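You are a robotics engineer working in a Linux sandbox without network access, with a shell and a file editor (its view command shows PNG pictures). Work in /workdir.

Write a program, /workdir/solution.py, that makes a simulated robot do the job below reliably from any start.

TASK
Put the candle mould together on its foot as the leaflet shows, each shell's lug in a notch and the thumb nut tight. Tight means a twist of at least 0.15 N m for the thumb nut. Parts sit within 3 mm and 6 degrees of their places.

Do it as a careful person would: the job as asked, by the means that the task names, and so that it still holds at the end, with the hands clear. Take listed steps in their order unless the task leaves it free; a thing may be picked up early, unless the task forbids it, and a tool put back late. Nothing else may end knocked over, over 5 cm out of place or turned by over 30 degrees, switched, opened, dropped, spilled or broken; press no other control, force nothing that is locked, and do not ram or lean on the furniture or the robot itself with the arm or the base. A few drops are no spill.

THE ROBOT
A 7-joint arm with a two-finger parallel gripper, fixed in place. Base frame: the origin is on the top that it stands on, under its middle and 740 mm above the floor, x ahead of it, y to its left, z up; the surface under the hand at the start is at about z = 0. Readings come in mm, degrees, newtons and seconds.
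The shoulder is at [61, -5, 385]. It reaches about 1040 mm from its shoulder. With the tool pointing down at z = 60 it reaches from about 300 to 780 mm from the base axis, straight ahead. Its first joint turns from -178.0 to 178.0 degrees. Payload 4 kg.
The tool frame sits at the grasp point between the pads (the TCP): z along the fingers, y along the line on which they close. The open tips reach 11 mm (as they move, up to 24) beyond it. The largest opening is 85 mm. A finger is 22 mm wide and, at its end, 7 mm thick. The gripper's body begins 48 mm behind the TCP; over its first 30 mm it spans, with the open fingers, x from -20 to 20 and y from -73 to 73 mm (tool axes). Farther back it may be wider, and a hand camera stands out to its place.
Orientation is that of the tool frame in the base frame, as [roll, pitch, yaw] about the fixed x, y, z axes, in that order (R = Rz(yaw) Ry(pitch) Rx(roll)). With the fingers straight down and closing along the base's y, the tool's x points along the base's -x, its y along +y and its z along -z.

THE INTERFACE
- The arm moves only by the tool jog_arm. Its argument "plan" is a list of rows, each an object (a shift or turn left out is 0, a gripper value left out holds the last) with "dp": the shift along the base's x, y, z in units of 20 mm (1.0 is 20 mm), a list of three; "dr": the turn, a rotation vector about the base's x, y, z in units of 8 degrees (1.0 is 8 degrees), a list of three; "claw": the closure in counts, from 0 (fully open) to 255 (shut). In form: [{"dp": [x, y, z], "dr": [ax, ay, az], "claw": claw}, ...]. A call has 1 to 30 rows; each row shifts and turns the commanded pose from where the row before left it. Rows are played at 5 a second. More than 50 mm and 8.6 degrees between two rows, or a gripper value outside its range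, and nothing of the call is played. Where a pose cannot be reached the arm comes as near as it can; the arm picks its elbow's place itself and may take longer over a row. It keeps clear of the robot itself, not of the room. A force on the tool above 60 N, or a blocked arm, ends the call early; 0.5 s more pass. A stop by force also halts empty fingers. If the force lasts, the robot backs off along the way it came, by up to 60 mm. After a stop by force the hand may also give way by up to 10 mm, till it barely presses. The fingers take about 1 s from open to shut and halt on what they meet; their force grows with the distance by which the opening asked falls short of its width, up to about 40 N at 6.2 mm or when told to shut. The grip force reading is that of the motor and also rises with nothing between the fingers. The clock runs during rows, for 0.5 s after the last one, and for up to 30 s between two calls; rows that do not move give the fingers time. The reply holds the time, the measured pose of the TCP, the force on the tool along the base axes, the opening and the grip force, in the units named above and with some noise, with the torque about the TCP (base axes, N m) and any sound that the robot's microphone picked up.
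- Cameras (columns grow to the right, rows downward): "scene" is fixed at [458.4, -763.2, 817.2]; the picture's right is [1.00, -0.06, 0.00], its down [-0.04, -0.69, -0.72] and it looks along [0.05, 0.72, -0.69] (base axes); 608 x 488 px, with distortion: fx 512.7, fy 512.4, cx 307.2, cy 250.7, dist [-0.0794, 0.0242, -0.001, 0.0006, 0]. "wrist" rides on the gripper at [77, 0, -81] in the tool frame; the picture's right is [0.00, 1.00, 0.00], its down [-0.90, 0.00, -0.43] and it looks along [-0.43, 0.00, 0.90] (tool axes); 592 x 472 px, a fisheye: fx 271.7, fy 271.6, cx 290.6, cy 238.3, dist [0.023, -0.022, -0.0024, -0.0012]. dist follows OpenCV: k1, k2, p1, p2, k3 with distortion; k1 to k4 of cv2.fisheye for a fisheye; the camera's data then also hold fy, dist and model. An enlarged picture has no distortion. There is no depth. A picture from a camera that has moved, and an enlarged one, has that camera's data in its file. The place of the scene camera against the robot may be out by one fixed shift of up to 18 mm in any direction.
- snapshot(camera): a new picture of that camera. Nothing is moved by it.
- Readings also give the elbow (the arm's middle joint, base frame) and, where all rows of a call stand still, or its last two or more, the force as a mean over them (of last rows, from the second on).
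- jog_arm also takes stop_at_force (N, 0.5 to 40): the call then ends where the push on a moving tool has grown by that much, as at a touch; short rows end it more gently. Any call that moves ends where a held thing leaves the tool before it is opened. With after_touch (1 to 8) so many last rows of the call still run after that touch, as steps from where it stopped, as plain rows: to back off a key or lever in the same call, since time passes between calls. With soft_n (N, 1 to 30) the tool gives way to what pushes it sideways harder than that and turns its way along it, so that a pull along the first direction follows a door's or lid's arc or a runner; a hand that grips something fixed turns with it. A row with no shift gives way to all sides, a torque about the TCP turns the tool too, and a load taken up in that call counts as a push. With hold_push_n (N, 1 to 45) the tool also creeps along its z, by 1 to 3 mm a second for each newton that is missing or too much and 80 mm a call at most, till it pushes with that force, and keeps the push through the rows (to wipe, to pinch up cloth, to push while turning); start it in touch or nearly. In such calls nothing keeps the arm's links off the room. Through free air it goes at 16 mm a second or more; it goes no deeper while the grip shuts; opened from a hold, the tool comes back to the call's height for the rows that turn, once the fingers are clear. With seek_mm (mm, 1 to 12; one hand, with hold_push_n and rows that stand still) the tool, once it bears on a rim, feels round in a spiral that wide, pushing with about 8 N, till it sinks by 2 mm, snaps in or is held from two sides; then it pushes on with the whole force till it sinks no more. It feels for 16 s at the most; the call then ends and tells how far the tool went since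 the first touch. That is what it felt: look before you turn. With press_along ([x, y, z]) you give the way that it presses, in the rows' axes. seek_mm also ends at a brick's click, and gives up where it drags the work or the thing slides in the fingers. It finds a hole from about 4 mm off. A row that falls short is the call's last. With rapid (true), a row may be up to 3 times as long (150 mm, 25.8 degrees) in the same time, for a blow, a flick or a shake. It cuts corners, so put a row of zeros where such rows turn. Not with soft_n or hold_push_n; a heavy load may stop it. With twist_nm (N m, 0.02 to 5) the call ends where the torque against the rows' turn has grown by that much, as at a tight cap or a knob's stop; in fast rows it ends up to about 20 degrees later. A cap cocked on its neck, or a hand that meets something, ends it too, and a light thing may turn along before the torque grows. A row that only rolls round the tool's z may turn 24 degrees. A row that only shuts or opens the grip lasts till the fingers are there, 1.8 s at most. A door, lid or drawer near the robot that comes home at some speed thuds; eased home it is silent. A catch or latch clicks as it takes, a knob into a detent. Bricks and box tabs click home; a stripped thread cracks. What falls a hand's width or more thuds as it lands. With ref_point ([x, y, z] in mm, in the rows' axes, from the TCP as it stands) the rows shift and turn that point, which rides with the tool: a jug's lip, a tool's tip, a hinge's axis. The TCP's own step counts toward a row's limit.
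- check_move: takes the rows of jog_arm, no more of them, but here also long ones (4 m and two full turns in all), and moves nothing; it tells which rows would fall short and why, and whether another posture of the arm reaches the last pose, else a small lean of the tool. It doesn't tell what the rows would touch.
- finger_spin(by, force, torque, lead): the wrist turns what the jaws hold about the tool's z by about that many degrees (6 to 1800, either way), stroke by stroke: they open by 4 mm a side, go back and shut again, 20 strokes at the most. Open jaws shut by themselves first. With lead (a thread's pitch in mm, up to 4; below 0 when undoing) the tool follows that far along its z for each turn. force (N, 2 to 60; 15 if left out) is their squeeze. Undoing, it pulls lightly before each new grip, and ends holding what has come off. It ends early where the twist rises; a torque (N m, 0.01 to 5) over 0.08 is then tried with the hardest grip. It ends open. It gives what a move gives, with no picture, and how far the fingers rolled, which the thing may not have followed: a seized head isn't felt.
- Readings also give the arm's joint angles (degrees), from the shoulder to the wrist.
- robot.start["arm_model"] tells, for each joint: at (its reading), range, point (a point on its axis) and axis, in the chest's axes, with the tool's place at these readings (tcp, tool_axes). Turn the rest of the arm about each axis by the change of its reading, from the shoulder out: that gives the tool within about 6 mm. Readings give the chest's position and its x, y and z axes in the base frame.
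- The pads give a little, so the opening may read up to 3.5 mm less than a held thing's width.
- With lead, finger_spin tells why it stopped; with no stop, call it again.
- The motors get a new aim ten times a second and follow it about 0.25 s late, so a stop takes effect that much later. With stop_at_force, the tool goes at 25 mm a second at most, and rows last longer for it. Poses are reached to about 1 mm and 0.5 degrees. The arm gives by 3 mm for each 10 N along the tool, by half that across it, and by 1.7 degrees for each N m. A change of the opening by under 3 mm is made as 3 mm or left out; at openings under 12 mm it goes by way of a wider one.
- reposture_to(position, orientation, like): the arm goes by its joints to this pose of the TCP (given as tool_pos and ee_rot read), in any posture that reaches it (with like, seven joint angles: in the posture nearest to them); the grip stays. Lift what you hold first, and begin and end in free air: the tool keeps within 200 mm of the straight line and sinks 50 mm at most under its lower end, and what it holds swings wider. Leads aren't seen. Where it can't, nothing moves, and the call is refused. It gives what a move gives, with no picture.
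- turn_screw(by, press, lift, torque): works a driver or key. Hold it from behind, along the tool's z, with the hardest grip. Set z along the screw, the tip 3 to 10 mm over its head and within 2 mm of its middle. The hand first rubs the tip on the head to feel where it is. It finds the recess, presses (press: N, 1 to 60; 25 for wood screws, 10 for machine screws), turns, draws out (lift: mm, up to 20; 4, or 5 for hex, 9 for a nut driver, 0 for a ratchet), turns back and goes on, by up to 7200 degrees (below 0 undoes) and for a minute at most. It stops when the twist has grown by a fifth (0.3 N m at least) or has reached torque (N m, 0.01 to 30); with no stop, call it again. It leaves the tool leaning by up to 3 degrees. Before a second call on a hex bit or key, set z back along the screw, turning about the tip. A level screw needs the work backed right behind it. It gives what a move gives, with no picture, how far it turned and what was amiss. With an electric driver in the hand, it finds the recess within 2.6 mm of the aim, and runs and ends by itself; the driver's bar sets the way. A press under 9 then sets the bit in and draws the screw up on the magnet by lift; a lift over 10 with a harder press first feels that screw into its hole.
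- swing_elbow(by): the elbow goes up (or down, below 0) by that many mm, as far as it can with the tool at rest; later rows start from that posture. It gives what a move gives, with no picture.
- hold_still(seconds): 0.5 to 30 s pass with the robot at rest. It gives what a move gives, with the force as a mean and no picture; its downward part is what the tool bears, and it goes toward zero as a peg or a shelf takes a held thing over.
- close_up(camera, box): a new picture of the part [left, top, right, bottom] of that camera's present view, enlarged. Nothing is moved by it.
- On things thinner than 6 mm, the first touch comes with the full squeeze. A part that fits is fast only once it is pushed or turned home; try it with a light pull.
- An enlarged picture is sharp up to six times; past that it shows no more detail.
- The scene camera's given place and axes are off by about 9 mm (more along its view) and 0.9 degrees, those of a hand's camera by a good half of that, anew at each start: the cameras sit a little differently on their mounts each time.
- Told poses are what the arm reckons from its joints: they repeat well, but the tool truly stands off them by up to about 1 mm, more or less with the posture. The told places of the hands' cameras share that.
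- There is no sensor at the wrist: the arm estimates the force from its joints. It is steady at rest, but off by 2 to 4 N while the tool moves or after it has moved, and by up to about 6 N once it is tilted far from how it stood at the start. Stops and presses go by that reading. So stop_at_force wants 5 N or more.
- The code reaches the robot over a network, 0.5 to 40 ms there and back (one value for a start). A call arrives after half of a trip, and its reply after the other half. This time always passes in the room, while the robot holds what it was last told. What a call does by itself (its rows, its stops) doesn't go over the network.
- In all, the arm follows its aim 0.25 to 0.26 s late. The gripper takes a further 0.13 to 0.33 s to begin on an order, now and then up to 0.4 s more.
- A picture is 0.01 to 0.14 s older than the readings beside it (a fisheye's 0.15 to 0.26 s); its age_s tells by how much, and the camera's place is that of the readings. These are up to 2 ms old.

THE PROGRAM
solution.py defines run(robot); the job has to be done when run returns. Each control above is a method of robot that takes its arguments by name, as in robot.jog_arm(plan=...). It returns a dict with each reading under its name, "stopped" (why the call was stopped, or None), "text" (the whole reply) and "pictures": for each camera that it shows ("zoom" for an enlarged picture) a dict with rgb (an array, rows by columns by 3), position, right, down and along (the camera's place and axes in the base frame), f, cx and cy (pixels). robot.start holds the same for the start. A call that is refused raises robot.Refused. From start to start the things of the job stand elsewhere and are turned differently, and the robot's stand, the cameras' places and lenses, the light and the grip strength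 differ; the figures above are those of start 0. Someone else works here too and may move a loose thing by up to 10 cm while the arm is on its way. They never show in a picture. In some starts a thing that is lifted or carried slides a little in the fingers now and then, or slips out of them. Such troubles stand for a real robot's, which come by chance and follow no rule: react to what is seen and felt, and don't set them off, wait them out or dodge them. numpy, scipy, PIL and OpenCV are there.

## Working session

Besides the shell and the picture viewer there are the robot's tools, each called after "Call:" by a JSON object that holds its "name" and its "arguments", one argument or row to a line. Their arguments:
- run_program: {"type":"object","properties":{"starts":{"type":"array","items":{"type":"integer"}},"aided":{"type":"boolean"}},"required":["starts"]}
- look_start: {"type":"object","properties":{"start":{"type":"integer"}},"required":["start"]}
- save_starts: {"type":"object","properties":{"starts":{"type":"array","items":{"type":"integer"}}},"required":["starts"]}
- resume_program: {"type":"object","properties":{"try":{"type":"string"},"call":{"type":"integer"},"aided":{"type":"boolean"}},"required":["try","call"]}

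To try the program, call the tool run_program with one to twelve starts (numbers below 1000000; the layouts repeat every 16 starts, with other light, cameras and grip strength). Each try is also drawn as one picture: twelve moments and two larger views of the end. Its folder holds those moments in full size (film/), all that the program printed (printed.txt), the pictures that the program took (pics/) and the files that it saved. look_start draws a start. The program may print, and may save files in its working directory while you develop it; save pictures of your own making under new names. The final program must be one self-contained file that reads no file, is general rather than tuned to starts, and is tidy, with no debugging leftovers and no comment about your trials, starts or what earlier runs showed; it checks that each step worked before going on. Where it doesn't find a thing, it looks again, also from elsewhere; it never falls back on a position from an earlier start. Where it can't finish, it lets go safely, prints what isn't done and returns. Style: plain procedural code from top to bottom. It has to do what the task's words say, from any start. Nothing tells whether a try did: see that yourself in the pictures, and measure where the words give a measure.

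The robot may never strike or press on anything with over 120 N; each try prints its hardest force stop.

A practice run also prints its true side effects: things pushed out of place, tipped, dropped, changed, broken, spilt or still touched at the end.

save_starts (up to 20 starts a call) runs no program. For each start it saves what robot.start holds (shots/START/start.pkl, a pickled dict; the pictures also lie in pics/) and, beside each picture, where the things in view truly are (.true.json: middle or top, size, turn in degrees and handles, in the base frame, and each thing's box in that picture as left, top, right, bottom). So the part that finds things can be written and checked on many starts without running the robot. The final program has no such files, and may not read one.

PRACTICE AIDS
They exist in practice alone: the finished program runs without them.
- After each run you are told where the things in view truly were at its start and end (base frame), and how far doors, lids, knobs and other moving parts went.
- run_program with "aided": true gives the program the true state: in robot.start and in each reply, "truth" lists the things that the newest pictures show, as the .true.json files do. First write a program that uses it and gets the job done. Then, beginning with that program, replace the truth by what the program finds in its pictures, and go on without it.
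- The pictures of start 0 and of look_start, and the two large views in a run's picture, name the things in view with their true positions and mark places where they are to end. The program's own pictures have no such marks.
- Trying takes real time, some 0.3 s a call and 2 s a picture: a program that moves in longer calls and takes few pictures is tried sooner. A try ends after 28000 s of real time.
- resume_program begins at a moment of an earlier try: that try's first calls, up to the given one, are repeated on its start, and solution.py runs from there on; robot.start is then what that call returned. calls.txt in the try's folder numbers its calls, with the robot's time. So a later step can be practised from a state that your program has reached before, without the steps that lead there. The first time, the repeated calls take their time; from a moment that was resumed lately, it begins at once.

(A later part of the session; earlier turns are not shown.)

```bash
cd /workdir && sed -n 1130,1640p bak/final_312025.py
```

```text
        index, joints, cost = index[good], joints[good], cost[good]
    return index, joints, cost + (10 - gaps[index]) / 4


def grasp_points(name, grasp, on_foot):
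    """Points of the open hand and the shut pads; on the foot, the pads on a shell may brush the other one."""
    pads = [] if on_foot and "shell" in name else hand_points(grasp["width"])[0:6:5]
    return [(points, radius - grasp["slack"]) for points, radius in hand_points(grasp["open"]) + pads]


def picking_ways(name, poses, grasp):
    """Ways to take the part from, or set it down in, any of these poses."""
    hands = poses @ grasp["tool"]
    styles = [(k, sideways) for k, hand in enumerate(hands) for sideways in (False, True)
              if hand[2, 2] < 0.05 and (not sideways or hand[2, 2] > -0.92)]
    if not styles:
        return []
    index = np.array([k for k, _ in styles])
    stops = np.array([lifting_stops(hands[k], sideways, poses[k]) for k, sideways in styles])
    on_foot = from_rod(poses[0]) < 20
    part_groups = [] if on_foot else [(SHAPES[name]["edges"][::8, :3], 0.0)]
    hand_groups = grasp_points(name, grasp, on_foot)
    found = open_ways(hands[index], poses[index], stops, hand_groups, part_groups, obstacles(name))
    return [{"part": poses[index[k]], "stops": stops[k], "joints": joints, "cost": cost + styles[k][1]}
            for k, joints, cost in zip(*found)]


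def fitting_ways(name, grasp):
    """Ways to bring the part to its seat on the foot."""
    seats = seat_poses(name)
    hands = seats @ grasp["tool"]
    stops = np.array([fitting_stops(name, seat, hand) for seat, hand in zip(seats, hands)])
    found = open_ways(hands, seats, stops, grasp_points(name, grasp, True), [], obstacles(name))
    return [{"part": seats[k], "stops": stops[k], "joints": joints, "cost": cost} for k, joints, cost in zip(*found)]


def carrying_cost(starts, ends):
    """What speaks against carrying a part from posture to posture: a long swing, or one near the table's edge."""
    path = forward(np.linspace(starts, ends, 9).reshape(-1, 7))[0][:, :3, 3].reshape(9, -1, 3)
    inland = ndimage.map_coordinates(STATE["inland"], cell_of(path).T[::-1], order=0).min(1)
    return np.linalg.norm(np.diff(path, axis=0), axis=2).sum(0) / 400 + np.maximum(140 - inland, 0) / 35


def best_pair(picks, drops):
    """The cheapest pick and drop that go together, and their cost."""
    starts, ends = (np.array([way["joints"] for way in ways]) for ways in (picks, drops))
    cost = (np.array([way["cost"] for way in picks])[:, None] + np.array([way["cost"] for way in drops])
            + distance(starts, joints_now())[:, None] + distance(starts[:, None], ends[None]))
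    first, second = np.unravel_index(np.argsort(cost, None)[:400], cost.shape)
    cost = cost[first, second] + carrying_cost(starts[first], ends[second])
    return cost.min(), picks[first[cost.argmin()]], drops[second[cost.argmin()]]


def free_spots(name):
    """Places on the bare table with much room round them, within easy reach."""
    cells = GROUND[::5, ::5][STATE["inland"][::5, ::5] > 100]
    cells = cells[(np.abs(np.hypot(cells[:, 0], cells[:, 1]) - 500) < 130) & (cells[:, 0] > 0)]
    around = [body for body in obstacles(name) if body["name"] != "table"]
    room = np.min([gap_to(body, cells + [0, 0, height]) for body in around for height in (5, 70)], 0)
    room[[floor_at(cell) > STATE["level"] for cell in cells]] -= 20
    worth = np.minimum(room, 110) - np.linalg.norm(cells[:, :2] - hand_pose()[:2, 3], axis=1) / 15
    spots = []
    while len(spots) < 4 and room.max(initial=0) > 45:
        spots.append(cells[np.where(room > 45, worth, -np.inf).argmax()])
        room[np.linalg.norm(cells - spots[-1], axis=1) < 120] = 0
    return spots


def laying_poses(name, rest):
    """Poses on free spots in which a part may be left at that angle; on its side, it must be possible to right it."""
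    families = [twins(name, shift(z=0.7) @ pose)
                for spot in free_spots(name) for pose in rest_poses(name, spot, rest, 30)]
    poses = np.array([pose for family in families for pose in family]).reshape(-1, 4, 4)
    if rest % 180 and families:
        righting = [grasp for grasp in grasps(name) if abs(grasp["tilt"]) in (45, 58, 64, 90)]
        ways = [way for grasp in righting for way in picking_ways(name, poses, grasp)]
        good = {way["part"].tobytes() for way in ways if way["cost"] < 4}
        poses = np.array([family for family in families if any(twin.tobytes() in good for twin in family)])
    return poses.reshape(-1, 4, 4)


def best_plan(name, rest=None):
    """The best way to take a part and fit it, or to lay it down at that angle; None if there is none."""
    poses = None if rest is None else laying_poses(name, rest)
    best = None
    for grasp in grasps(name):
        if (rest is None and not grasp["final"]) or (best and best["cost"] < grasp["cost"] + 3):
            continue
        picks = picking_ways(name, twins(name, STATE["places"][name]), grasp)
        drops = picks and (fitting_ways(name, grasp) if rest is None else picking_ways(name, poses, grasp))
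        if drops:
            cost, pick, drop = best_pair(picks, drops)
            if not best or cost + grasp["cost"] < best["cost"]:
                best = {"cost": cost + grasp["cost"], "grasp": grasp, "pick": pick, "drop": drop, "rest": rest}
    return best


def next_plan(name, due=True):
    """A plan that fits a part which is due or, failing that, one that lays it down where it is easier to take."""
    rests = [rest for rest in PARTS[name]["rests"] if abs(rest) < lean(STATE["places"][name]) + 20]
    return next(filter(None, (best_plan(name, rest) for rest in [None] * due + rests)), None)


def helps_to_move(others, name):
    """Whether there would be a plan for a part if these others were gone."""
    places = STATE["places"]
    STATE["places"] = dict(places, **{other: shift(z=-500) for other in others})
    plan = next_plan(name)
    STATE["places"] = places
    return plan is not None


def plan_for_room(name):
    """A loose part that is in this one's way, and a plan that lays it down elsewhere."""
    places = STATE["places"]
    apart = {other: np.linalg.norm(places[other][:3, 3] - places[name][:3, 3])
             for other in PARTS if other != name and other in places and other not in STATE["fitted"]}
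    near = sorted((other for other in apart if apart[other] < 250), key=apart.get)
    if near and helps_to_move(near, name):
        for other in sorted(near, key=lambda other: not helps_to_move([other], name)):
            plan = next_plan(other, False)
            if plan:
                return other, plan
    return name, None


def plan_for(name):
    """The part to move next for this one's sake, and the plan; narrow margins are the last resort."""
    for cramped in (False, True):
        STATE["cramped"] = cramped
        plan = next_plan(name)
        moved, plan = (name, plan) if plan else plan_for_room(name)
        if plan:
            break
    return moved, plan


def over_table(points):
    """The share of the points that lie over the table's top."""
    return ndimage.map_coordinates(STATE["top"], cell_of(points).T[::-1], float, order=0).mean()


def roomy_shifts(name):
    """Short free ways along the table that take a part to where it has more room, the best first."""
    pose = STATE["places"][name]
    points = SHAPES[name]["edges"][::4, :3]
    around = [body for body in obstacles(name) if body["name"] != "table"]
    found = []
    for span, bearing in product((50, 90), range(0, 360, 20)):
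        way = span * rot_z(bearing)[:3, 0]
        path = shifted(np.tile(pose, (10, 1, 1)), np.linspace(0 * way, way, 10))
        gaps = np.array([gap_to(body, path[:, None, :3, 3] + points @ pose[:3, :3].T).min(1) for body in around])
        end = carry(path[-1], SHAPES[name]["middle"])
        if over_table(end + patch(60, 60)) == 1 and (gaps >= np.minimum(gaps[:, :1] - 1, 0)).all():
            room = min(gaps[:, -1].min(), 60) + 200 * over_table(end + patch(160, 160))
            found.append((max(abs(np.hypot(*end[:2]) - 480) - 120, 0) / 2 + span / 10 - room, way))
    return [way for _, way in sorted(found, key=lambda choice: choice[0])]


def plan_for_drag(name):
    """A pose of the shut finger tips on a part, its stops and posture, and a way along which to draw the part."""
    pose, groups = STATE["places"][name], hand_points(0)
    spot = carry(pose, SHAPES[name]["middle"]) * [1, 1, 0]
    column = spot + patch(8, 8) + np.arange(0, 120)[:, None, None] * [0, 0, 1]
    top = column[inside(SHAPES[name], carry(inverse(pose), column))][:, 2].max(initial=floor_at(spot) + 1)
    hands = np.array([shift(*spot) @ grasp_pose(top + pad_drop(tilt), tilt, 2, turn)
                      for tilt in (0, 20, 35, 50, 62, -20, -35) for turn in range(0, 360, 30)])
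    stops = np.array([lifting_stops(hand) for hand in hands])
    index, joints, cost = open_ways(hands, hands, stops, groups, [], obstacles(name))
    cost += np.array([lean(hand @ DOWN) for hand in hands])[index] / 15 + distance(joints, joints_now())
    for way in roomy_shifts(name)[:8] if len(index) else ():
        onward = np.concatenate([stops[:, :1], stops + way], 1)
        free = np.isin(index, open_ways(hands, hands, onward, groups, [], obstacles(name))[0])
        if free.any():
            best = np.argmin(np.where(free, cost, np.inf))
            return hands[index[best]], stops[index[best]], joints[best], way
    return None


def move_foot(pose):
    """Notes a new pose for the foot, and so for all that is fitted on it."""
    change = pose @ inverse(STATE["places"]["foot"])
    for name in ["foot"] + STATE["fitted"]:
        STATE["places"][name] = change @ STATE["places"][name]


def foot_is_handy(name):
    """Whether the part that is due can be fitted, and the nut turned, with the foot where it stands."""
    hands = seat_poses("thumb nut") @ grasps("thumb nut")[0]["tool"]
    return (clearance(hands, hand_points(45), obstacles("foot", *PARTS)).min() > 0
            and all(any(fitting_ways(part, grasp) for grasp in grasps(part) if grasp["final"])
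                    for part in (name, "thumb nut")))


def handy_shifts(name):
    """Short free ways along the table that take the foot to where it is handy, the best first."""
    foot = STATE["places"]["foot"]
    around = [body for body in obstacles("foot", *STATE["fitted"]) if body["name"] != "table"]
    plate = patch(58, 58, rim=1)[::3] + [0, 0, 6]
    ways = [span * rot_z(bearing)[:3, 0] for span in (45, 75, 105, 140) for bearing in range(0, 360, 30)]
    for way in sorted(ways, key=lambda way: abs(np.linalg.norm(foot[:3, 3] + way) - 400) + 0.7 * np.linalg.norm(way)):
        path = shifted(np.tile(foot, (8, 1, 1)), np.linspace(way / 8, way, 8))
        if over_table(carry(path[-1], 1.3 * plate)) == 1 and clearance(path, [(plate, 0.0)], around).min() >= 0:
            move_foot(path[-1])
            handy = foot_is_handy(name)
            move_foot(foot)
            if handy:
                yield way


def plan_for_foot(name):
    """A grasp of the foot's socket, its stops and posture, and a way to a handy place along the closing line."""
    middle, groups = shift(*STATE["places"]["foot"][:3, 3]), hand_points(80)
    for way in handy_shifts(name):
        hands = np.array([middle @ grasp_pose(17 + pad_drop(tilt), tilt, 62, heading(way) + turn)
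                          for tilt in (50, 58, 64, 70) for turn in (80, 90, 100, -80, -90, -100)])
        stops = np.array([lifting_stops(hand) for hand in hands])
        index, joints, cost = open_ways(hands, hands, stops, groups, [], obstacles())
        onward = np.concatenate([stops[:, :1], stops + way], 1)
        free = np.isin(index, open_ways(hands, hands, onward, groups, [], obstacles("foot", *STATE["fitted"]))[0])
        if free.any():
            best = np.argmin(np.where(free, cost + distance(joints, joints_now()), np.inf))
            return hands[index[best]], stops[index[best]], joints[best], way
    return None


def order_shells():
    """Names the two shells so that they go in with the least trouble."""
    places, costs = STATE["places"], []
    pair = places["first shell"], places["second shell"]
    for order in (pair, pair[::-1]):
        places["first shell"], places["second shell"] = order
        first = best_plan("first shell")
        places["first shell"] = first["drop"]["part"] if first else seat_poses("first shell")[0]
        STATE["fitted"].append("first shell")
        costs.append(sum(plan["cost"] if plan else 30 for plan in (first, best_plan("second shell"))))
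        STATE["fitted"].pop()
    places["first shell"], places["second shell"] = pair if costs[0] <= costs[1] else pair[::-1]


# ---------------------------------------------------------------- measuring

def blockers_for(name, here):
    """The other parts near a place, which may hide some of the named one there."""
    held = STATE["held"][0] if STATE["held"] else None
    return [(SHAPES[other], pose) for other, pose in STATE["places"].items()
            if other not in (name, held) and other in SHAPES and np.linalg.norm(pose[:3, 3] - here) < 220]


def corners(name, pose):
    low, high = SHAPES[name]["low"], SHAPES[name]["high"]
    return carry(pose, np.stack(np.meshgrid(*zip(low, high)), -1).reshape(-1, 3))


def zoom_on_foot(margin=8.0):
    marks = [[0, 0, ROD_TIP], [45, 0, 13], [-45, 0, 13], [0, 45, 13], [0, -45, 13]]
    return zoom_on(carry(STATE["places"]["foot"], marks), margin)


def measure_foot(views):
    """Refits the foot, with all that is on it, if the views show it near its noted pose; gives how well they do."""
    shape, foot = SHAPES["foot"], STATE["places"]["foot"]
    blockers, slack = blockers_for("foot", foot[:3, 3]), (3, 3, 1, 0.15, 0.15, 1)
    fits = [refine(shape, foot, views, slack, 1.5, blockers)]
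    if fits[0][1] < 0.4:
        starts = [foot @ rot_z(turn) for turn in (0, -5, 5)]
        fits.append(best_fit(shape, starts, views, slack[:5] + (3,), 14, blockers, 0.25))
    pose, score = best_of(fits)
    if score < 0.28:
        return 0.0
    move_foot(pose)
    return score


def foot_in_view(view, reach):
    """The foot's pose as this one view alone tells it, and how well it fits."""
    camera = camera_of(view)
    way = unit(carry(STATE["places"]["foot"], [0, 0, 40]) - camera[:3, 3])
    across = unit(np.cross(way, camera[:3, 1]))
    starts = best_shifts(SHAPES["foot"], STATE["places"]["foot"], [view], reach,
                         axes=np.c_[across, np.cross(way, across)], count=3)
    slack = 15, 15, 15, 0.7, 0.7, 3
    return best_of(refine(SHAPES["foot"], start, [view], slack, 3.0, finest=0.35) for start, _ in starts)


def align_mount(sights):
    """Sets the camera's mount and the foot's pose so that all sights of the foot agree."""
    marks = np.array([[0, 0, ROD_TIP], [0, 0, 90], [40, 0, 22], [-40, 0, 22], [0, 40, 22], [0, -40, 22]])
    foot = STATE["places"]["foot"]

    def unpack(x):
        return MOUNT @ shift(*x[:3]) @ spin(x[3:6]), foot @ shift(*x[6:9]) @ rot_z(x[9])

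    def misses(x):
        mount, pose = unpack(x)
        rays = [unit(carry(inverse(view["hand"] @ mount) @ pose, marks)) - unit(carry(seen, marks))
                for view, seen in sights]
        return np.r_[np.ravel(rays) / 0.002, x[:3] / 6, x[3:6] / 0.6, (pose[2, 3] - 0.3) / 0.4]

    STATE["mount"], STATE["places"]["foot"] = unpack(least_squares(misses, np.zeros(10), loss="soft_l1").x)


def polish_mount(views):
    """Refines the camera's mount and the foot's pose together on the views' edges; gives the share met."""
    shape = SHAPES["foot"]
    for width in (1.0, 0.6, 0.4, 0.25):
        foot = STATE["places"]["foot"]
        match = gather(shape, foot, views, 2.5 * width, ())
        jacobian = np.c_[match["by_pose"], match["by_mount"]]
        step = solve_step(match, jacobian, (3, 3, 0.01, 0.01, 0.01, 2, 2, 2, 2, 0.3, 0.3, 0.3), [width] * 6)
        STATE["places"]["foot"] = nudged(foot, step[:6], carry(foot, shape["middle"]))
        STATE["mount"] = STATE["mount"] @ shift(*step[6:9]) @ spin(step[9:])
    return float(agreement(match, jacobian @ step, 0.25)[0].mean())


def calibrate(guess):
    """Looks at the foot from several sides, and so finds it and how the camera sits on the hand."""
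    STATE["places"]["foot"], sights, misses = guess, [], 0
    for span, slant, side in ((330, 15, 0), (300, 40, 90), (250, 50, 120), (240, 50, 180), (330, 45, 215),
                              (250, 46, 270), (230, 25, 340)):
        point = carry(STATE["places"]["foot"], [0, 0, 80])
        if misses > 1 or not go_to_look(point, [span], [slant], heading(point) + side + np.arange(-40, 41, 10), 20.0):
            continue
        for view in zoom_on_foot(25):
            pose, score = foot_in_view(view, 30 if len(sights) < 3 else 12)
            misses = 0 if score > 0.3 else misses + 1
            if not misses:
                sights.append((view, inverse(camera_of(view)) @ pose))
                align_mount(sights)
    views = [view for view, _ in sights]
    if misses > 1 or len(views) < 3 or polish_mount(views) < 0.3:
        del STATE["places"]["foot"]
        STATE["mount"] = MOUNT
        return False
    foot = STATE["places"]["foot"]
    fits = [refine(SHAPES["foot"], foot @ rot_z(turn), views, (0.3, 0.3, 0.1, 0.01, 0.01, 1), 0.5) for turn in (0, 90)]
    STATE["places"]["foot"] = best_of(fits)[0]
    STATE["level"] = STATE["places"]["foot"][2, 3]
    return True


# ---------------------------------------------------------------- the table seen from above

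STEP = 4.0
GROUND = np.stack(np.meshgrid(np.arange(-320, 1000, STEP), np.arange(-760, 760, STEP), [0.0]), -1)[:, :, 0]

# Middle and half width of the hue, then the ranges of saturation and of brightness.
COLOURS = {"bluish": (199, 25, 0.12, 0.6, 0.2, 9), "table": (199, 12, 0.15, 0.5, 0.15, 9),
           "white": (0, 180, 0, 0.15, 0.5, 9), "dark": (0, 180, 0, 0.2, 0.08, 0.42), "wood": (37, 10, 0.2, 0.7, 0.3, 9),
           "cloth": (336, 20, 0.2, 0.9, 0.2, 9), "plug": (7, 10, 0.5, 1, 0.25, 9),
           "blue band": (224, 15, 0.42, 1, 0.1, 9), "yellow band": (53, 12, 0.3, 1, 0.3, 9),
           "collar": (120, 36, 0.25, 1, 0.12, 9), "wick bar": (23, 8, 0.35, 1, 0.2, 9),
           "thumb nut": (47, 15, 0.35, 1, 0.15, 9)}
TABLE_TINT = np.array([0.82, 1.04, 1.14])


def coloured(view, colour):
    """Which pixels have that colour; "odd" asks for sharp edges and for all that is neither table nor tray."""
    if colour == "odd":
        across, down = slopes(view, 1.0)
        busy = cv2.dilate(np.clip(np.sqrt((across ** 2 + down ** 2).sum(2)) - 0.7, 0, 1), np.ones((3, 3)))
        return np.maximum(busy, 1 - coloured(view, "table") - coloured(view, "white"))
    balanced = cv2.GaussianBlur(view["rgb"], (0, 0), 0.7) * np.float32(STATE["balance"] / 255)
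    hue, purity, value = cv2.split(cv2.cvtColor(balanced, cv2.COLOR_RGB2HSV))
    middle, half, *bounds = COLOURS[colour]
    return ((np.abs(wrapped(hue - middle)) <= half) & (purity >= bounds[0]) & (purity <= bounds[1])
            & (value >= bounds[2]) & (value <= bounds[3])).astype(np.float32)


def balance_colours(views):
    """Takes out the camera's colour cast by the table's known tint."""
    pixels = np.vstack([view["rgb"][coloured(view, "bluish") > 0] for view in views]) + 1.0
    if len(pixels):
        STATE["balance"] = TABLE_TINT / np.median(pixels / pixels.mean(1, keepdims=True), 0)


def colour_share(views, colour, points):
    """The share of the points that have that colour, in the view where it is greatest."""
    shares = [0.0]
    for view in views:
        pixels = to_pixels(view, carry(inverse(camera_of(view)), points))
        columns, rows = np.round(pixels[in_frame(view, pixels)]).astype(int).T
        shares.append(coloured(view, colour)[rows, columns].sum() / len(points))
    return float(max(shares))


def cell_of(points):
    return (np.asarray(points)[..., :2] - GROUND[0, 0, :2]) / STEP


def hull_points(body, margin):
    """Corners of a block or a post, grown by a margin."""
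    if "radius" in body:
        angle = np.linspace(-np.pi, np.pi, 13) / (2 if body["cut"] else 1)
        rim = np.c_[np.cos(angle), np.sin(angle)] * (body["radius"] + margin) - [margin * body["cut"], 0]
        local = np.vstack([np.c_[rim, np.full(13, height)] for height in body["span"]])
    else:
        local = body["middle"] + (body["half"] + margin) * (2 * np.indices((2, 2, 2)).reshape(3, -1).T - 1)
    return carry(inverse(body["back"]), local)


def ground_pixels(view):
    """Where the view shows each cell of the table's plane, and how sharply."""
    local = carry(inverse(camera_of(view)), GROUND)
    pixels = to_pixels(view, local).astype(np.float32)
    sharpness = np.clip(camera_of(view)[2, 3] / np.linalg.norm(local, axis=-1), 0, 1) ** 3
    return pixels, (in_frame(view, pixels) * sharpness).astype(np.float32)


def ground_layer(view, colour):
    """The view's pixels of a colour as they lie in the table's plane."""
    smooth = cv2.GaussianBlur(coloured(view, colour), (0, 0), 1.0)
    return cv2.remap(smooth, ground_pixels(view)[0], None, cv2.INTER_LINEAR)


def open_ground(view, margin):
    """How well the view sees each cell of the table's plane past the fingers and the known bodies."""
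    eye = camera_of(view)[:3, 3]
    weight = ground_pixels(view)[1]
    fingers = [block(view["hand"] @ place, -half, half, 0) for place, half in hand_boxes(view["width"])[:12]]
    for body in fingers + [body for body in obstacles() if body["name"] not in ("table", "unknown", "cloth")]:
        points = hull_points(body, margin)
        scale = eye[2] / np.maximum(eye[2] - points[:, 2:], 5.0)
        cv2.fillConvexPoly(weight, cv2.convexHull(np.round(cell_of(eye + (points - eye) * scale)).astype(np.int32)), 0)
    if "leaflet" in STATE["places"]:
        weight *= STATE["top"]
    if STATE["clutter"]:
        weight *= cv2.dilate(cv2.blur(ground_layer(view, "cloth"), (3, 3)), np.ones((7, 7))) < 0.7
    return weight


def at_height(view, layer, height):
    """A layer of the table's plane as it lies in a plane that much higher."""
    eye = camera_of(view)[:3, 3]
    scale = eye[2] / max(eye[2] - height, 20)
    return cv2.warpAffine(layer, np.c_[scale * np.eye(2), (1 - scale) * cell_of(eye)], layer.shape[::-1],
                          flags=cv2.INTER_LINEAR | cv2.WARP_INVERSE_MAP)


def shares_of(views, margin, colour, heights, unseen=0.0):
    """For each height and cell, the share of the views that show the colour at that height over the cell."""
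    total = np.full((len(heights),) + GROUND.shape[:2], 0.1, np.float32)
    seen = total * unseen
    for view in views:
        weight = open_ground(view, margin)
        layer = weight * ground_layer(view, colour)
        seen += np.array([at_height(view, layer, height) for height in heights])
        total += np.array([at_height(view, weight, height) for height in heights])
    return seen / total


def peaks_of(score, apart, count):
    """Rows and columns of a layer's highest peaks."""
    rows, columns = np.nonzero((score == ndimage.maximum_filter(score, int(2 * apart / STEP) + 1)) & (score > 0))
    return [(rows[k], columns[k]) for k in np.argsort(-score[rows, columns])[:count]]


def map_table(views):
    """Notes how far the table's top reaches, and how far each cell of it is from the edge."""
    blue = cv2.erode((shares_of(views, 15, "table", [0])[0] > 0.5).astype(np.uint8), np.ones((5, 5)))
    labels, _ = ndimage.label(blue)
    large = np.bincount(labels.ravel())[labels] > 200
    top = np.zeros(blue.shape, np.uint8)
    if (blue & large).any():
        cv2.fillConvexPoly(top, cv2.convexHull(cv2.findNonZero(blue & large)), 1)
    STATE["top"] = cv2.dilate(top, np.ones((5, 5))) > 0
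    STATE["inland"] = STEP * ndimage.distance_transform_edt(np.pad(STATE["top"], 1))[1:-1, 1:-1]


def patch(half_x, half_y, y=0.0, rim=1000.0):
    """Points that fill a rectangle, or only a rim of it."""
    grid = np.meshgrid(np.arange(-half_x, half_x + 1, 2.0), np.arange(-half_y, half_y + 1, 2.0), [0])
    points = np.stack(grid, -1).reshape(-1, 3)
    return points[(np.abs(points[:, :2]) > [half_x - rim, half_y - rim]).any(1)] + [0, y, 0]


# What large things look like from above: colour, height, weight and where, and the turn after which they repeat.
PATTERNS = {
    "leaflet": ([(colour, z, weight, patch(206, 4, 0.53 * z - 96)) for z in (14, 130, 250)
                 for colour, weight in (("white", 0.2), ("table", -0.5))]
                + [("table", 0, 0.3, patch(210, 8, -108)),
                   ("table", 0, 0.3, patch(232, 50, -46)[np.abs(patch(232, 50)[:, 0]) > 214])], 360),
    "foot": ([("dark", 13, 1.0, patch(54, 54, rim=24)), ("dark", 13, -1.0, patch(80, 80, rim=18))], 90),
    "tray": ([("white", 5, 0.7, patch(96, 92, rim=50)), ("table", 0, 0.3, patch(124, 120, rim=14)),
              ("white", 5, -0.5, patch(124, 120, rim=14))], 90),
}


def pattern_spots(kind, views, count):
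    """The likeliest poses of a large thing, each with how well the colours agree."""
    marks, period = PATTERNS[kind]
    layers = [shares_of(views, 10, colour, [height], 0.3)[0] for colour, height, _, _ in marks]
    turns = np.arange(0, period, 3.0)
    best, which = np.full(GROUND.shape[:2], -9.0), np.zeros(GROUND.shape[:2])
    for turn in turns:
        score = 0
        for layer, (_, _, weight, points) in zip(layers, marks):
            cells = np.round(carry(rot_z(turn), points)[:, :2] / STEP).astype(int)
            half = np.abs(cells).max()
            kernel = np.zeros((2 * half + 1, 2 * half + 1), np.float32)
            np.add.at(kernel, (half + cells[:, 1], half + cells[:, 0]), weight / len(cells))
            score = score + cv2.filter2D(layer, -1, kernel)
        best, which = np.maximum(best, score), np.where(score > best, turn, which)
    peaks = peaks_of(best * STATE["top"], 80, count)
    return [(shift(*GROUND[cell]) @ rot_z(which[cell]), best[cell]) for cell in peaks]


def map_cloth(views):
    """Notes the room that cloth on the table takes up, as a field of distances to it."""
    STATE["clutter"] = []
    solid = shares_of(views, 6, "cloth", np.arange(4, 124, 8)).T > 0.65
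```

```bash
cd /workdir && sed -n 1640,2354p bak/final_312025.py | head -c 29000
```

```text
    solid = shares_of(views, 6, "cloth", np.arange(4, 124, 8)).T > 0.65
    solid &= ndimage.binary_opening(solid[..., :3].any(-1) & STATE["top"].T, np.ones((5, 5)))[..., None]
    if solid.sum() > 300:
        solid = np.maximum.accumulate(solid[..., ::-1], -1)[..., ::-1]
        cells = np.argwhere(solid.any(-1))
        (x0, y0), (x1, y1) = cells.min(0), cells.max(0) + 1
        room = np.pad(~solid[x0:x1, y0:y1], ((10, 10), (10, 10), (0, 5)), constant_values=True)
        cell = np.array([STEP, STEP, 8.0])
        STATE["clutter"] = [{"name": "cloth", "back": inverse(shift(*GROUND[y0, x0] + [-10, -10, 0.5] * cell)),
                             "cell": cell, "field": ndimage.distance_transform_edt(room, cell), "margin": 4.0}]


def part_spots(name, views, count):
    """The likeliest places on the table for a part that none of the known things accounts for."""
    if "shell" in name:
        score = shares_of(views, 5, "odd", (5, 55, 105), 0.2).sum(0)
    else:
        score = shares_of(views, 5, name, [SHAPES[name]["middle"][2] + 4])[0]
        score += shares_of(views, 5, "odd", [12])[0] * (0.5 if name == "thumb nut" else 0.02)
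    size = min(SHAPES[name]["reach"], 25)
    score = cv2.GaussianBlur(score * STATE["top"], (0, 0), 0.85 * size / STEP)
    return [GROUND[cell] for cell in peaks_of(score, size, count) if score[cell] > 0.03]


# ---------------------------------------------------------------- finding the things

def survey(attempt):
    """Pictures of all the table from high above; each attempt takes them from other places."""
    here = hand_pose()
    move_to(shift(z=max(min(390 - here[2, 3], 200), 0)) @ here, 200)
    around = own_stand() + [table_top(300)] if "leaflet" not in STATE["places"] else obstacles()
    views = []
    bearings = np.linspace(75, -110, 6) + (0, 18, -18)[attempt % 3]
    for bearing in bearings if heading(here[:3, 3]) > -20 else bearings[::-1]:
        over = rot_z(bearing) @ shift((470, 580, 400)[attempt % 3], 0, 390)
        joints = postures(np.array([over @ rot_z(side) @ DOWN @ shift(x=-77) for side in (90, -90)]))[1]
        joints = joints[arm_clearance(joints, around) > 0]
        if len(joints) and travel(joints[np.argmin(strain(joints) + distance(joints, joints_now()))], around):
            views.append(snapshot())
    return views


def find_large(kind, views, least):
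    """Poses of the large things of a kind whose colours agree at least that well, the best first."""
    spots = pattern_spots(kind, views, 3)
    return [shift(z=STATE["level"]) @ pose for pose, likeness in spots if likeness > least]


def find_leaflet(views):
    """Notes how far the table reaches and where the leaflet stands on it."""
    STATE["places"].pop("leaflet", None)
    map_table(views)
    for pose in find_large("leaflet", views, 0.45)[:1]:
        STATE["places"]["leaflet"] = pose


def measure_tray(name, spot):
    """Notes the pose of a tray near a spot, if there is one, and the round pegs on it."""
    views = []
    for _ in range(2):
        views += closer_view(spot[:3, 3], 130, views)
    starts = [fit for turn in (0, 90) for fit in best_shifts(TRAY, spot @ rot_z(turn), views, 12, count=5)]
    fits = [refine(TRAY, start, views, (3, 3, 0.1, 0.01, 0.01, 2), 2.0, finest=0.5) for start, _ in starts]
    rim, disc = patch(103, 98, rim=1.5) + [0, 0, 9], patch(13, 13, rim=4) + [0, 0, 8]
    tray, score = best_of((pose, score + colour_share(views, "wood", carry(pose, rim))) for pose, score in fits)
    if score > 0.6:
        STATE["places"][name] = tray
        for turn in (0, 90, 180, 270):
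            peg = tray @ rot_z(turn) @ shift(50, 50, 5)
            if colour_share(views, "wood", carry(peg, disc)) > 0.6:
                STATE["places"][f"peg {turn} of {name}"] = peg


def sunk(name, pose):
    """How far a part in that pose would reach into the table."""
    return STATE["level"] - carry(pose, SHAPES[name]["edges"][:, :3])[:, 2].min()


def propped_fit(shape, pose, views, blockers):
    """The best fit near a pose for a part that may lie propped up on something."""
    steps = np.array([[0, 0, 4, 10, 0, 0], [0, 0, 4, -10, 0, 0], [0, 0, 4, 0, 10, 0], [0, 0, 4, 0, -10, 0]])
    starts = [pose] + [nudged(pose, step, carry(pose, shape["middle"])) for step in steps]
    return best_of(refine(shape, start, views, (3, 3, 3, 10, 10, 10), 3.0, blockers, finest=0.3) for start in starts)


def inspect(name, spot):
    """Looks closely at a spot from two sides; gives the pose of the part there, or None if it is not there."""
    shape, views = SHAPES[name], []
    for _ in range(2):
        views += closer_view(np.r_[spot[:2], shape["middle"][2]], shape["reach"] + 30, views)
    blockers = blockers_for(name, spot)
    ring = [spot] + [spot + 26 * rot_z(turn)[:3, 0] for turn in range(0, 360, 60) if "shell" in name]
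    guesses = [(rest, 0, ring) for rest in PARTS[name]["rests"]]
    if "shell" in name:
        guesses = [(0, 0, [spot])] + guesses + [(95.4, roll, ring) for roll in (25, -25, 55, -55)]
    else:
        guesses += [(20, 0, ring), (40, 0, ring)]
    best = None, 0.38
    for rest, roll, spots in guesses:
        starts = [pose for middle in spots for pose in rest_poses(name, middle, rest, 15, roll)]
        level = best_fit(shape, starts, views, (4, 4, 1.5, 0.1, 0.1, 8), 18, blockers)
        loose, score = propped_fit(shape, level[0], views, blockers)
        fits = [level, (loose, score - 0.08)]
        best = best_of([best] + [(pose, share - 0.08 * max(sunk(name, pose) - 2, 0)) for pose, share in fits])
        if best[1] > (0.5 if "shell" in name else 0.62):
            break
    return best[0]


def find_part(name, views):
    """Notes where a part lies; tells whether it was at any of the places that the views suggest."""
    for spot in part_spots(name, views, 4):
        pose = inspect(name, spot)
        if pose is not None:
            STATE["places"][name] = pose
            return True
    return False


def views_round(spot):
    """Two wide pictures of the table round a spot."""
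    views = []
    for _ in range(2):
        if go_to_look(np.r_[spot[:2], 0], (340, 400), (10, 25), np.arange(0, 360, 30), 12.0, views, True):
            views.append(snapshot())
    return views


def search(name):
    """Looks for a part, first round where it was last seen and then all over the table."""
    get_clear()
    if name in STATE["lost"] and find_part(name, views_round(carry(STATE["lost"][name], SHAPES[name]["middle"]))):
        return True
    return any(find_part(name, survey(attempt)) for attempt in (1, 2, 0))


def find_missing(needed):
    """Looks for the parts that have been lost from sight; tells whether the needed one is known then."""
    for name in PARTS:
        if name not in STATE["places"] and (name == needed or name not in STATE["absent"]) and not search(name):
            STATE["absent"].add(name)
    return needed in STATE["places"]


def find_foot_again():
    """Looks for the foot once it has been moved; tells whether it was found."""
    places = STATE["places"]
    old = places["foot"]
    get_clear()
    for attempt in range(4):
        mould = {name: places.pop(name) for name in ["foot"] + STATE["fitted"]}
        spots, views = find_large("foot", survey(attempt) if attempt else views_round(old[:3, 3]), 0.3)[:1], []
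        for spot in spots * 2:
            views += closer_view(spot[:3, 3] + [0, 0, 70], 100, views)
        places.update(mould)
        for spot in spots:
            turn = wrapped(heading(spot[:3, 0]) - heading(old[:3, 0]), 90)
            fits = []
            for angle in (turn, turn - np.copysign(90, turn)):
                move_foot(shift(*spot[:2, 3], old[2, 3]) @ rot_z(heading(old[:3, 0]) + angle))
                score = measure_foot(views)
                fits.append((places["foot"], score * (1 - abs(angle) / 1200)))
            pose, score = best_of(fits)
            move_foot(pose if score else old)
            if score:
                return True
    return False


def learn_scene():
    """Finds what is on the table; tells whether the foot is among it."""
    places, views = STATE["places"], []
    for attempt in (0, 0, 1, 2):
        views = survey(attempt) + (views if attempt else [])
        balance_colours(views)
        find_leaflet(views)
        if ("leaflet" in places or attempt == 2) and any(calibrate(foot) for foot in find_large("foot", views, 0.35)):
            break
    else:
        return False
    find_leaflet(views)
    map_cloth(views)
    for number, spot in enumerate(find_large("tray", views, 0.5)):
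        measure_tray(f"tray {number}", spot)
    for name in sorted(PARTS, key=lambda name: ("shell" in name) + 2 * (name == "thumb nut")):
        find_part(name, views)
    return True


# ---------------------------------------------------------------- taking and holding

def forget(name, pose):
    """Notes that a part is no longer where it was thought to be."""
    STATE["places"].pop(name, None)
    STATE["lost"][name] = pose
    STATE["held"] = None


def hand_for(part):
    """The hand's pose that puts the held part in that pose."""
    return part @ inverse(STATE["held"][1])


def held_pose():
    return hand_pose() @ STATE["held"][1]


def still_held():
    """Whether the part is still between the fingers; if it has gone, the hand opens and gets clear."""
    if STATE["held"] and STATE["reading"].get("stopped"):
        call("hold_still", seconds=1.0)
    if STATE["held"] and (opening() < STATE["grasp"]["shut"] + 2.5 or STATE["reading"]["grasp_force"] < 5):
        print(f"The {STATE['held'][0]} has left the fingers.")
        forget(STATE["held"][0], held_pose())
        set_opening(STATE["grasp"]["open"])
        get_clear()
    return STATE["held"] is not None


def look_in_hand():
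    """Measures anew how the held part sits in the fingers; tells whether it could be made out."""
    if not still_held():
        return False
    name, place = STATE["held"]
    shape = SHAPES[name]
    squash = np.diag([1, min((opening() + 0.6) / PARTS[name]["width"], 1) if name == "plug" else 1, 1, 1])
    views = zoom_on(corners(name, held_pose()), 8)
    for view in views:
        view["blockers"].pop()
    hand = hand_pose()
    axes, slack, blockers = hand[:3, :3], (3, 0.7, 3, 0.7, 4, 2), blockers_for(name, hand[:3, 3])
    pose, score = refine(shape, hand @ place @ squash, views, slack, 2.0, blockers, axes, 0.2)
    if score < 0.55:
        swung = [hand @ shift(z=12) @ rot_y(angle) @ shift(z=-12) @ place @ squash for angle in range(-40, 41, 10)]
        starts = [fit for start in swung for fit in best_shifts(shape, start, views, 14, axes=axes[:, ::2], count=2)]
        starts.sort(key=lambda fit: -fit[1])
        fits = [refine(shape, start, views, slack, 2.0, blockers, axes, 0.2) for start, _ in starts[:5]]
        pose, score = best_of([(pose, score)] + [(other, share - 0.05) for other, share in fits])
    change = inverse(hand) @ pose @ inverse(squash)
    if score > 0.3:
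        STATE["held"] = name, change
    return score > 0.3


def check_place(name, views):
    """Refits a part near its noted pose; tells whether the newest view shows it there."""
    shape, pose = SHAPES[name], STATE["places"][name]
    blockers = blockers_for(name, pose[:3, 3])
    sway = 0.1 if lean(pose) < 2 else 2.0
    fits = [refine(shape, pose, views, (2, 2, 1, sway, sway, 3), 1.5, blockers)]
    if fits[0][1] < 0.5:
        fits.append(best_fit(shape, [pose], views, (2, 2, 1, sway, sway, 3), 8, blockers, 0.25))
    pose = best_of(fits)[0]
    score = refine(shape, pose, views[-1:], (0.3, 0.3, 0.3, 0.1, 0.1, 0.3), 0.5, blockers)[1]
    if score > 0.3:
        STATE["places"][name] = pose
    return score > 0.3


def withdraw(hand, stops):
    """Takes the hand out along the stops of a way, from as high as it stands."""
    for stop in stops:
        for _ in range(2):
            if hand[2, 3] + stop[2] < hand_pose()[2, 3] + 2 or move_to(shift(*stop) @ hand, 80):
                break
            still_held()


def feel_to(target, speed, force=9.0):
    """A guarded move that gives up at a lasting touch; gives how far short of the target it ends."""
    for _ in range(4):
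        start = hand_pose()[:3, 3]
        if move_to(target, speed, stop_at_force=force) or np.linalg.norm(hand_pose()[:3, 3] - start) < 2.0:
            break
        if STATE["held"] and not still_held():
            break
    return float(np.linalg.norm(hand_pose()[:3, 3] - target[:3, 3]))


def push_down(target, most):
    """Pushes down to a pose in short steps, with that force at the most; gives how far short of it the hand ends."""
    rest = call("hold_still", seconds=0.6)["wrist_force"][2]
    start, asked = hand_pose()[:3, 3], np.zeros(3)
    for _ in range(45):
        short, force = hand_pose()[2, 3] - target[2, 3], STATE["reading"]["wrist_force"][2] - rest
        if short < 0.3 or force > most:
            break
        step = shift(z=short - min(1.5, short + 0.3)) @ target
        asked += step[:3, 3] - hand_pose()[:3, 3]
        if not move_to(step):
            return short
    move_to(shift(*hand_pose()[:3, 3] - start - asked) @ hand_pose(), 20)
    return short


def grip(name, plan):
    """Closes the fingers on a part after a last look at it; tells whether it is between them."""
    grasp, way = plan["grasp"], plan["pick"]
    STATE["places"][name], STATE["grasp"] = way["part"], grasp
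    set_opening(grasp["open"])
    if not travel(way["joints"], obstacles()):
        return False
    views, there = [], True
    for stop in way["stops"][:1:-1]:
        there = there and move_to(shift(*stop) @ STATE["places"][name] @ grasp["tool"], 70)
        views += zoom_on(corners(name, STATE["places"][name]), 10) if there else []
        there = there and check_place(name, views)
    hand = STATE["places"][name] @ grasp["tool"]
    if there and move_to(shift(*way["stops"][2]) @ hand, 25) and feel_to(hand, 20) < 3:
        place = inverse(hand_pose()) @ STATE["places"][name]
        set_opening(grasp["shut"])
        if grasp["shut"] + 3.5 < opening() < grasp["width"] + 2.5:
            STATE["held"] = name, place
            return True
        set_opening(grasp["open"])
    print(f"The {name} is not where it was seen.")
    withdraw(hand, way["stops"][2:])
    get_clear()
    forget(name, STATE["places"][name])
    return False


def release(pose):
    """Opens the fingers on the held part and notes that it lies in that pose."""
    set_opening(STATE["grasp"]["open"])
    STATE["places"][STATE["held"][0]], STATE["held"] = pose, None


def as_held():
    """The grasp as the part now sits in the fingers, with some slack for the errors of measuring that."""
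    return dict(STATE["grasp"], tool=inverse(STATE["held"][1]), slack=1.2)


def nearest_ways(ways):
    """The three ways that are best for the held part from where the arm stands."""
    if not ways:
        return []
    ends = np.array([way["joints"] for way in ways])
    cost = distance(joints_now(), ends) + carrying_cost(joints_now(), ends) + [way["cost"] for way in ways]
    return [ways[k] for k in np.argsort(cost)[:3]]


def set_down(way):
    """Carries the held part along a way to the table and lets it go there."""
    name = STATE["held"][0]
    if travel(way["joints"], obstacles()):
        look_in_hand()
        hand = hand_for(way["part"]) if still_held() else None
        if hand is not None and move_to(shift(*way["stops"][2]) @ hand, 70):
            feel_to(hand, 15, 6.0)
            if still_held():
                release(way["part"])
                withdraw(hand, way["stops"][2:])
                forget(name, way["part"])


def lay_down(planned=None):
    """Lays the held part on a free spot of the table, upright if the grasp allows it."""
    if planned and still_held():
        set_down(planned)
    if still_held():
        name = STATE["held"][0]
        choices = (picking_ways(name, laying_poses(name, rest), as_held()) for rest in PARTS[name]["rests"])
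        for way in nearest_ways(next(filter(None, choices), [])):
            if still_held():
                set_down(way)


def drag_out(name):
    """Draws a part that cannot be gripped where it lies into the open, with the shut finger tips pressed on it."""
    pose = STATE["places"][name]
    plan = None if from_rod(pose) < 40 else plan_for_drag(name)
    if plan:
        hand, stops, joints, way = plan
        set_opening(0)
        if travel(joints, obstacles()) and move_to(shift(*stops[2]) @ hand, 50):
            feel_to(shift(z=-3) @ hand, 15, 6.0)
            start = hand_pose()
            call("jog_arm", plan=rows_to(shift(*way) @ start, 20), hold_push_n=8, press_along=[0, 0, -1])
            moved = shift(*(hand_pose() - start)[:2, 3])
            withdraw(moved @ hand, stops[2:])
            pose = moved @ pose
        get_clear()
        set_opening(60)
    forget(name, pose)


def make_foot_handy(name):
    """Draws the foot by its socket to a place near by, if the work cannot be done where it stands."""
    plan = None if foot_is_handy(name) else plan_for_foot(name)
    if plan is None:
        return
    hand, stops, joints, way = plan
    before = STATE["places"]["foot"][:3, 3]
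    set_opening(80)
    if travel(joints, obstacles()) and measure_foot(zoom_on_foot()):
        hand = shift(*(STATE["places"]["foot"][:3, 3] - before)[:2]) @ hand
        if move_to(shift(*stops[2]) @ hand, 50) and feel_to(hand, 20) < 3:
            set_opening(50)
            if abs(opening() - 62) < 4:
                feel_to(shift(*way) @ hand, 20, 30.0)
                moved = shift(*(hand_pose() - hand)[:2, 3])
                move_foot(moved @ STATE["places"]["foot"])
                hand = moved @ hand
            set_opening(80)
        withdraw(hand, stops[2:])
    if not measure_foot(zoom_on_foot()):
        find_foot_again()


# ---------------------------------------------------------------- fitting

def line_up(way):
    """Holds the part over its seat after looking at the foot and into the hand; gives the seat, or None."""
    on_foot = inverse(STATE["places"]["foot"]) @ way["part"]
    if not (travel(way["joints"], obstacles()) and still_held()):
        return None
    views = zoom_on_foot()
    move_to(shift(*way["stops"][-2] - way["stops"][-1]) @ hand_pose(), 100)
    if not still_held():
        return None
    if not measure_foot(views + zoom_on_foot()):
        print("The foot is not where it was seen.")
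        find_foot_again()
        return None
    seat = STATE["places"]["foot"] @ on_foot
    move_to(hand_for(shift(*way["stops"][2]) @ seat), 80)
    return seat if look_in_hand() else None


def path_down(name):
    """Legs from over the rod down to a part's seat: shift along its x, height over the seat, and speed."""
    entry = PARTS[name]["entry"] - PARTS[name]["seat"]
    if "shell" in name:
        return [(4, entry, 25), (1.5, entry - 3, 20), (0.3, 23, 15), (0.1, 0, 10)]
    end = {"plug": 18.0, "thumb nut": 6.0}.get(name, 0.0)
    middle = [(0, entry - 15, 10), (0, end + 16, 25)] if entry - end > 35 else []
    return [(0, entry, 25), (0, entry - 3, 20)] + middle + [(0, end, 4 if name == "thumb nut" else 10)]


def lower(name, seat, error):
    """Lowers the held part to its seat, off by a small error; tells whether it got there.

    The second shell is let go early, at the socket's mouth, where the pads come down on the first one.
    """
    legs = path_down(name)
    for k, (out, height, speed) in enumerate(legs):
        target = hand_for(seat @ shift(out + error[0], error[1], height))
        short = feel_to(target, speed, 6.0 if name == "thumb nut" else 9.0)
        if not still_held() or short > (4.0 if k + 1 < len(legs) else 22.5 if name == "second shell" else 2.5):
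            return False
        if k == 0 and height + PARTS[name]["seat"] < ROD_TIP and not look_in_hand():
            return False
        if k == 1:
            settle_at(target, 20)
    return True


def press_plug(seat, tilt):
    """Pushes the held plug into the socket, and then home with the finger tips on either side of the rod."""
    push_down(hand_for(seat @ shift(z=7.5)), 38.0)
    release(seat)
    home = seat @ grasp_pose(SHAPES["plug"]["high"][2] + pad_drop(tilt), tilt, 18)
    move_to(shift(z=20) @ home, 40)
    set_opening(16)
    for _ in range(3):
        feel_to(shift(z=2) @ home, 10)
        short = push_down(shift(z=-3) @ home, 48.0) - 3
        move_to(shift(z=20) @ home, 40)
        if short < 2.0:
            break
    set_opening(40)


def put_in(name, plan):
    """Brings the held part to its seat and lets it go there; it stays in the fingers if it does not go in."""
    for error in (0, 0), (0, 0), (0, 0), (0.7, 0), (-0.7, 0), (0, 0.7), (0, -0.7):
        if not look_in_hand():
            return
        slide = inverse(plan["grasp"]["tool"]) @ as_held()["tool"]
        ways = nearest_ways(fitting_ways(name, as_held()))
        if not ways and np.linalg.norm(slide[:3, 3]) < 3 and lean(slide) < 5 and from_rod(plan["drop"]["part"]) < 5:
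            ways = [plan["drop"]]
        if not ways:
            return
        seat = line_up(ways[0])
        if seat is None:
            continue
        hand = hand_for(seat)
        if lower(name, seat, error):
            if name == "plug":
                press_plug(seat, plan["grasp"]["tilt"])
            else:
                release(seat)
            withdraw(hand, ways[0]["stops"][1:3] * [0, 0, 1])
            return
        withdraw(hand, ways[0]["stops"][1:3])


def nearest_seat(name, pose):
    """The part's seat that takes the least turning from that pose."""
    if "shell" in name or name == "wick bar":
        return min(seat_poses(name), key=lambda seat: np.linalg.norm(turn_between(seat, pose)))
    return shift(*seat_poses(name)[0, :3, 3]) @ rot_z(heading(pose[:3, 0]))


def nearly_home(name):
    error = inverse(nearest_seat(name, STATE["places"][name])) @ STATE["places"][name]
    return np.hypot(*error[:2, 3]) < 6 and error[2, 3] < 13 and lean(error) < 15


def ease_home(name, plan):
    """Guides a part that has been gripped nearly in its seat the rest of the way."""
    seat = nearest_seat(name, held_pose())
    if name == "plug":
        press_plug(seat, plan["grasp"]["tilt"])
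    else:
        feel_to(hand_for(seat @ shift(z=path_down(name)[-1][1])), 8, 12.0)
        if still_held():
            release(seat)
    get_clear()


def look_at_seat(name, on_foot):
    """Looks from the side at the foot and a part meant to sit so on it; gives the part's pose, or None."""
    shape, whole, views, wide = SHAPES[name], [], [], []
    seat = STATE["places"]["foot"] @ on_foot
    point = carry(seat, shape["middle"])
    rises = range(0, 30 if "shell" in name else int(ROD_TIP - PARTS[name]["seat"]), 7)
    sides = heading(seat[:3, 0]) + np.arange(-60, 61, 20) if "shell" in name else np.arange(0, 360, 20)
    for _ in range(2):
        if (go_to_look(point, (210, 260), (30, 40) if name == "plug" else (50, 62), sides, 15.0, views)
                or go_to_look(point, (280, 340), (25, 35, 45), sides, 12.0, views)):
            whole += zoom_on_foot()
            measure_foot(whole)
            seat = STATE["places"]["foot"] @ on_foot
            views += zoom_on(np.vstack([corners(name, seat), corners(name, shift(z=15) @ seat)]), 14)
        blockers = [(SHAPES[other], STATE["places"][other]) for other in ["foot"] + STATE["fitted"]]
        pose, score = best_of(refine(shape, shift(z=rise) @ seat, views, (1, 1, 3, 2, 2, 3), 2.0, blockers, finest=0.3)
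                              for rise in (0, 3, 6, 10, 15))
        if score > 0.45 and sits_right(name, seat, pose):
            return pose
        wide += zoom_on(np.vstack([corners(name, seat), corners(name, shift(z=rises[-1]) @ seat)]), 20)
    if score < 0.5:
        starts = [shift(z=rise) @ seat @ turn
                  for rise in rises for turn in (np.eye(4), rot_x(15), rot_x(-15), rot_y(15), rot_y(-15))]
        starts += [seat @ rot_z(turn) for turn in range(-84, 90, 8) if name == "wick bar"]
        pose, score = best_of([(pose, score), best_fit(shape, starts, wide, (3, 3, 4, 8, 8, 8), 6, blockers)])
    return pose if score > 0.42 else None


def sits_right(name, seat, pose):
    error = inverse(seat) @ pose
    turned = abs(heading(error[:3, 0])) if "shell" in name or name == "wick bar" else 0
    return np.hypot(*error[:2, 3]) < 3.5 and abs(error[2, 3]) < 2.8 and lean(error) < 4 and turned < 4


def check_seat(name, last):
    """Tells whether a part that has left the fingers over the foot sits right; notes where it is."""
    on_foot = inverse(STATE["places"]["foot"]) @ nearest_seat(name, last) @ shift(z=NUT_TRAVEL * (name == "thumb nut"))
    pose = look_at_seat(name, on_foot)
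    seat = STATE["places"]["foot"] @ on_foot
    if pose is None:
        forget(name, last)
    elif sits_right(name, seat, pose):
        STATE["places"][name] = seat
        STATE["fitted"].append(name)
    else:
        STATE["places"][name] = pose
    return name in STATE["fitted"]


def assemble(name):
    """Takes a part to its seat, by way of the table where one grasp does not do; tells whether it sits there."""
    STATE["barred"] = []
    for _ in range(14):
        if still_held() or not find_missing(name):
            return False
        make_foot_handy(name)
        if name == "first shell" and "second shell" in STATE["places"] and not nearly_home(name):
            order_shells()
        moved, plan = plan_for(name)
        if plan is None:
            drag_out(name)
        gripped = plan is not None and grip(moved, plan)
        STATE["cramped"] = False
        if not gripped:
            continue
        if moved == name and nearly_home(name):
            ease_home(name, plan)
        else:
            withdraw(hand_pose(), plan["pick"]["stops"][2:])
            if plan["rest"] is None:
                put_in(name, plan)
            lay_down(None if plan["rest"] is None else plan["drop"])
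        last = STATE["places"].get(name, STATE["lost"].get(name))
        if not still_held() and moved == name and from_rod(last) < 50 and check_seat(name, last):
            return True
    return False


# ---------------------------------------------------------------- tightening the nut

def over_nut():
    """Brings the open fingers round the nut, with the wrist free to turn; tells whether that worked."""
    name = "thumb nut"
    grasp = grasps(name)[0]
    set_opening(grasp["open"])
    ways = picking_ways(name, twins(name, shift(z=1.5) @ STATE["places"][name]), grasp)
    ways.sort(key=lambda way: way["cost"] + abs(way["joints"][6]) / 60 + distance(way["joints"], joints_now()) / 2)
    for way in ways[:3]:
        if travel(way["joints"], obstacles()):
            move_to(shift(z=25) @ way["part"] @ grasp["tool"], 60)
            nut = shift(z=-1.5) @ way["part"]
            pose, score = refine(SHAPES[name], nut, zoom_on(corners(name, nut), 10), (2, 2, 0.1, 0.1, 0.1, 0.1), 1.5,
                                 blockers_for(name, nut[:3, 3]))
            return score > 0.3 and feel_to(shift(*(pose - nut)[:2, 3] / 2) @ way["part"] @ grasp["tool"], 15) < 1.5
    return False


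def spin_nut(by, torque):
    """Turns the nut; gives how far the fingers rolled and whether the twist rose to that torque."""
    reply = call("finger_spin", by=by, force=15, torque=torque, lead=np.copysign(PITCH, by))
    return abs(reply.get("fingers rolled", 0.0)), "torque asked" in (reply["stopped"] or "")


def run_down():
    """Screws the nut on until it stands fast against a new try, then nips it up; tells whether it stood fast."""
    total = 0.0
    for _ in range(12):
        rolled, held_back = spin_nut(1800, 0.2)
        total += rolled
        if held_back and rolled < 25:
            spin_nut(30, 0.3)
            return True
        if total > 3600:
            break
    return False


def gap_under_nut():
    """Looks from the side at the nut and the wick bar; gives the gap between them, or None if they are not seen."""
    places, views = STATE["places"], []
    marks = np.vstack([corners(name, places[name]) for name in ("wick bar", "thumb nut")])
    sides = heading(places["wick bar"][:3, 0]) + np.r_[40:141:20, 220:321:20]
    for _ in range(2):
        if go_to_look(marks.mean(0), (200, 250, 300), (55, 65, 75), sides, 15.0, views):
            views += zoom_on(marks, 8)
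        blockers = blockers_for("wick bar", places["foot"][:3, 3])
        bar, bar_score = refine(SHAPES["wick bar"], places["wick bar"], views, (2, 2, 2, 1, 1, 6), 2.5,
                                blockers, finest=0.3)
        blockers = blockers_for("thumb nut", places["foot"][:3, 3])
        nut, score = best_of(refine(SHAPES["thumb nut"], bar @ shift(z=9 + rise), views, (0.3, 0.3, 3, 1, 1, 1), 1.5,
                                    blockers, finest=0.3) for rise in (0, 2.5, 5, 7.5))
        gap = (inverse(bar) @ nut)[2, 3] - 9
        if min(bar_score,
```

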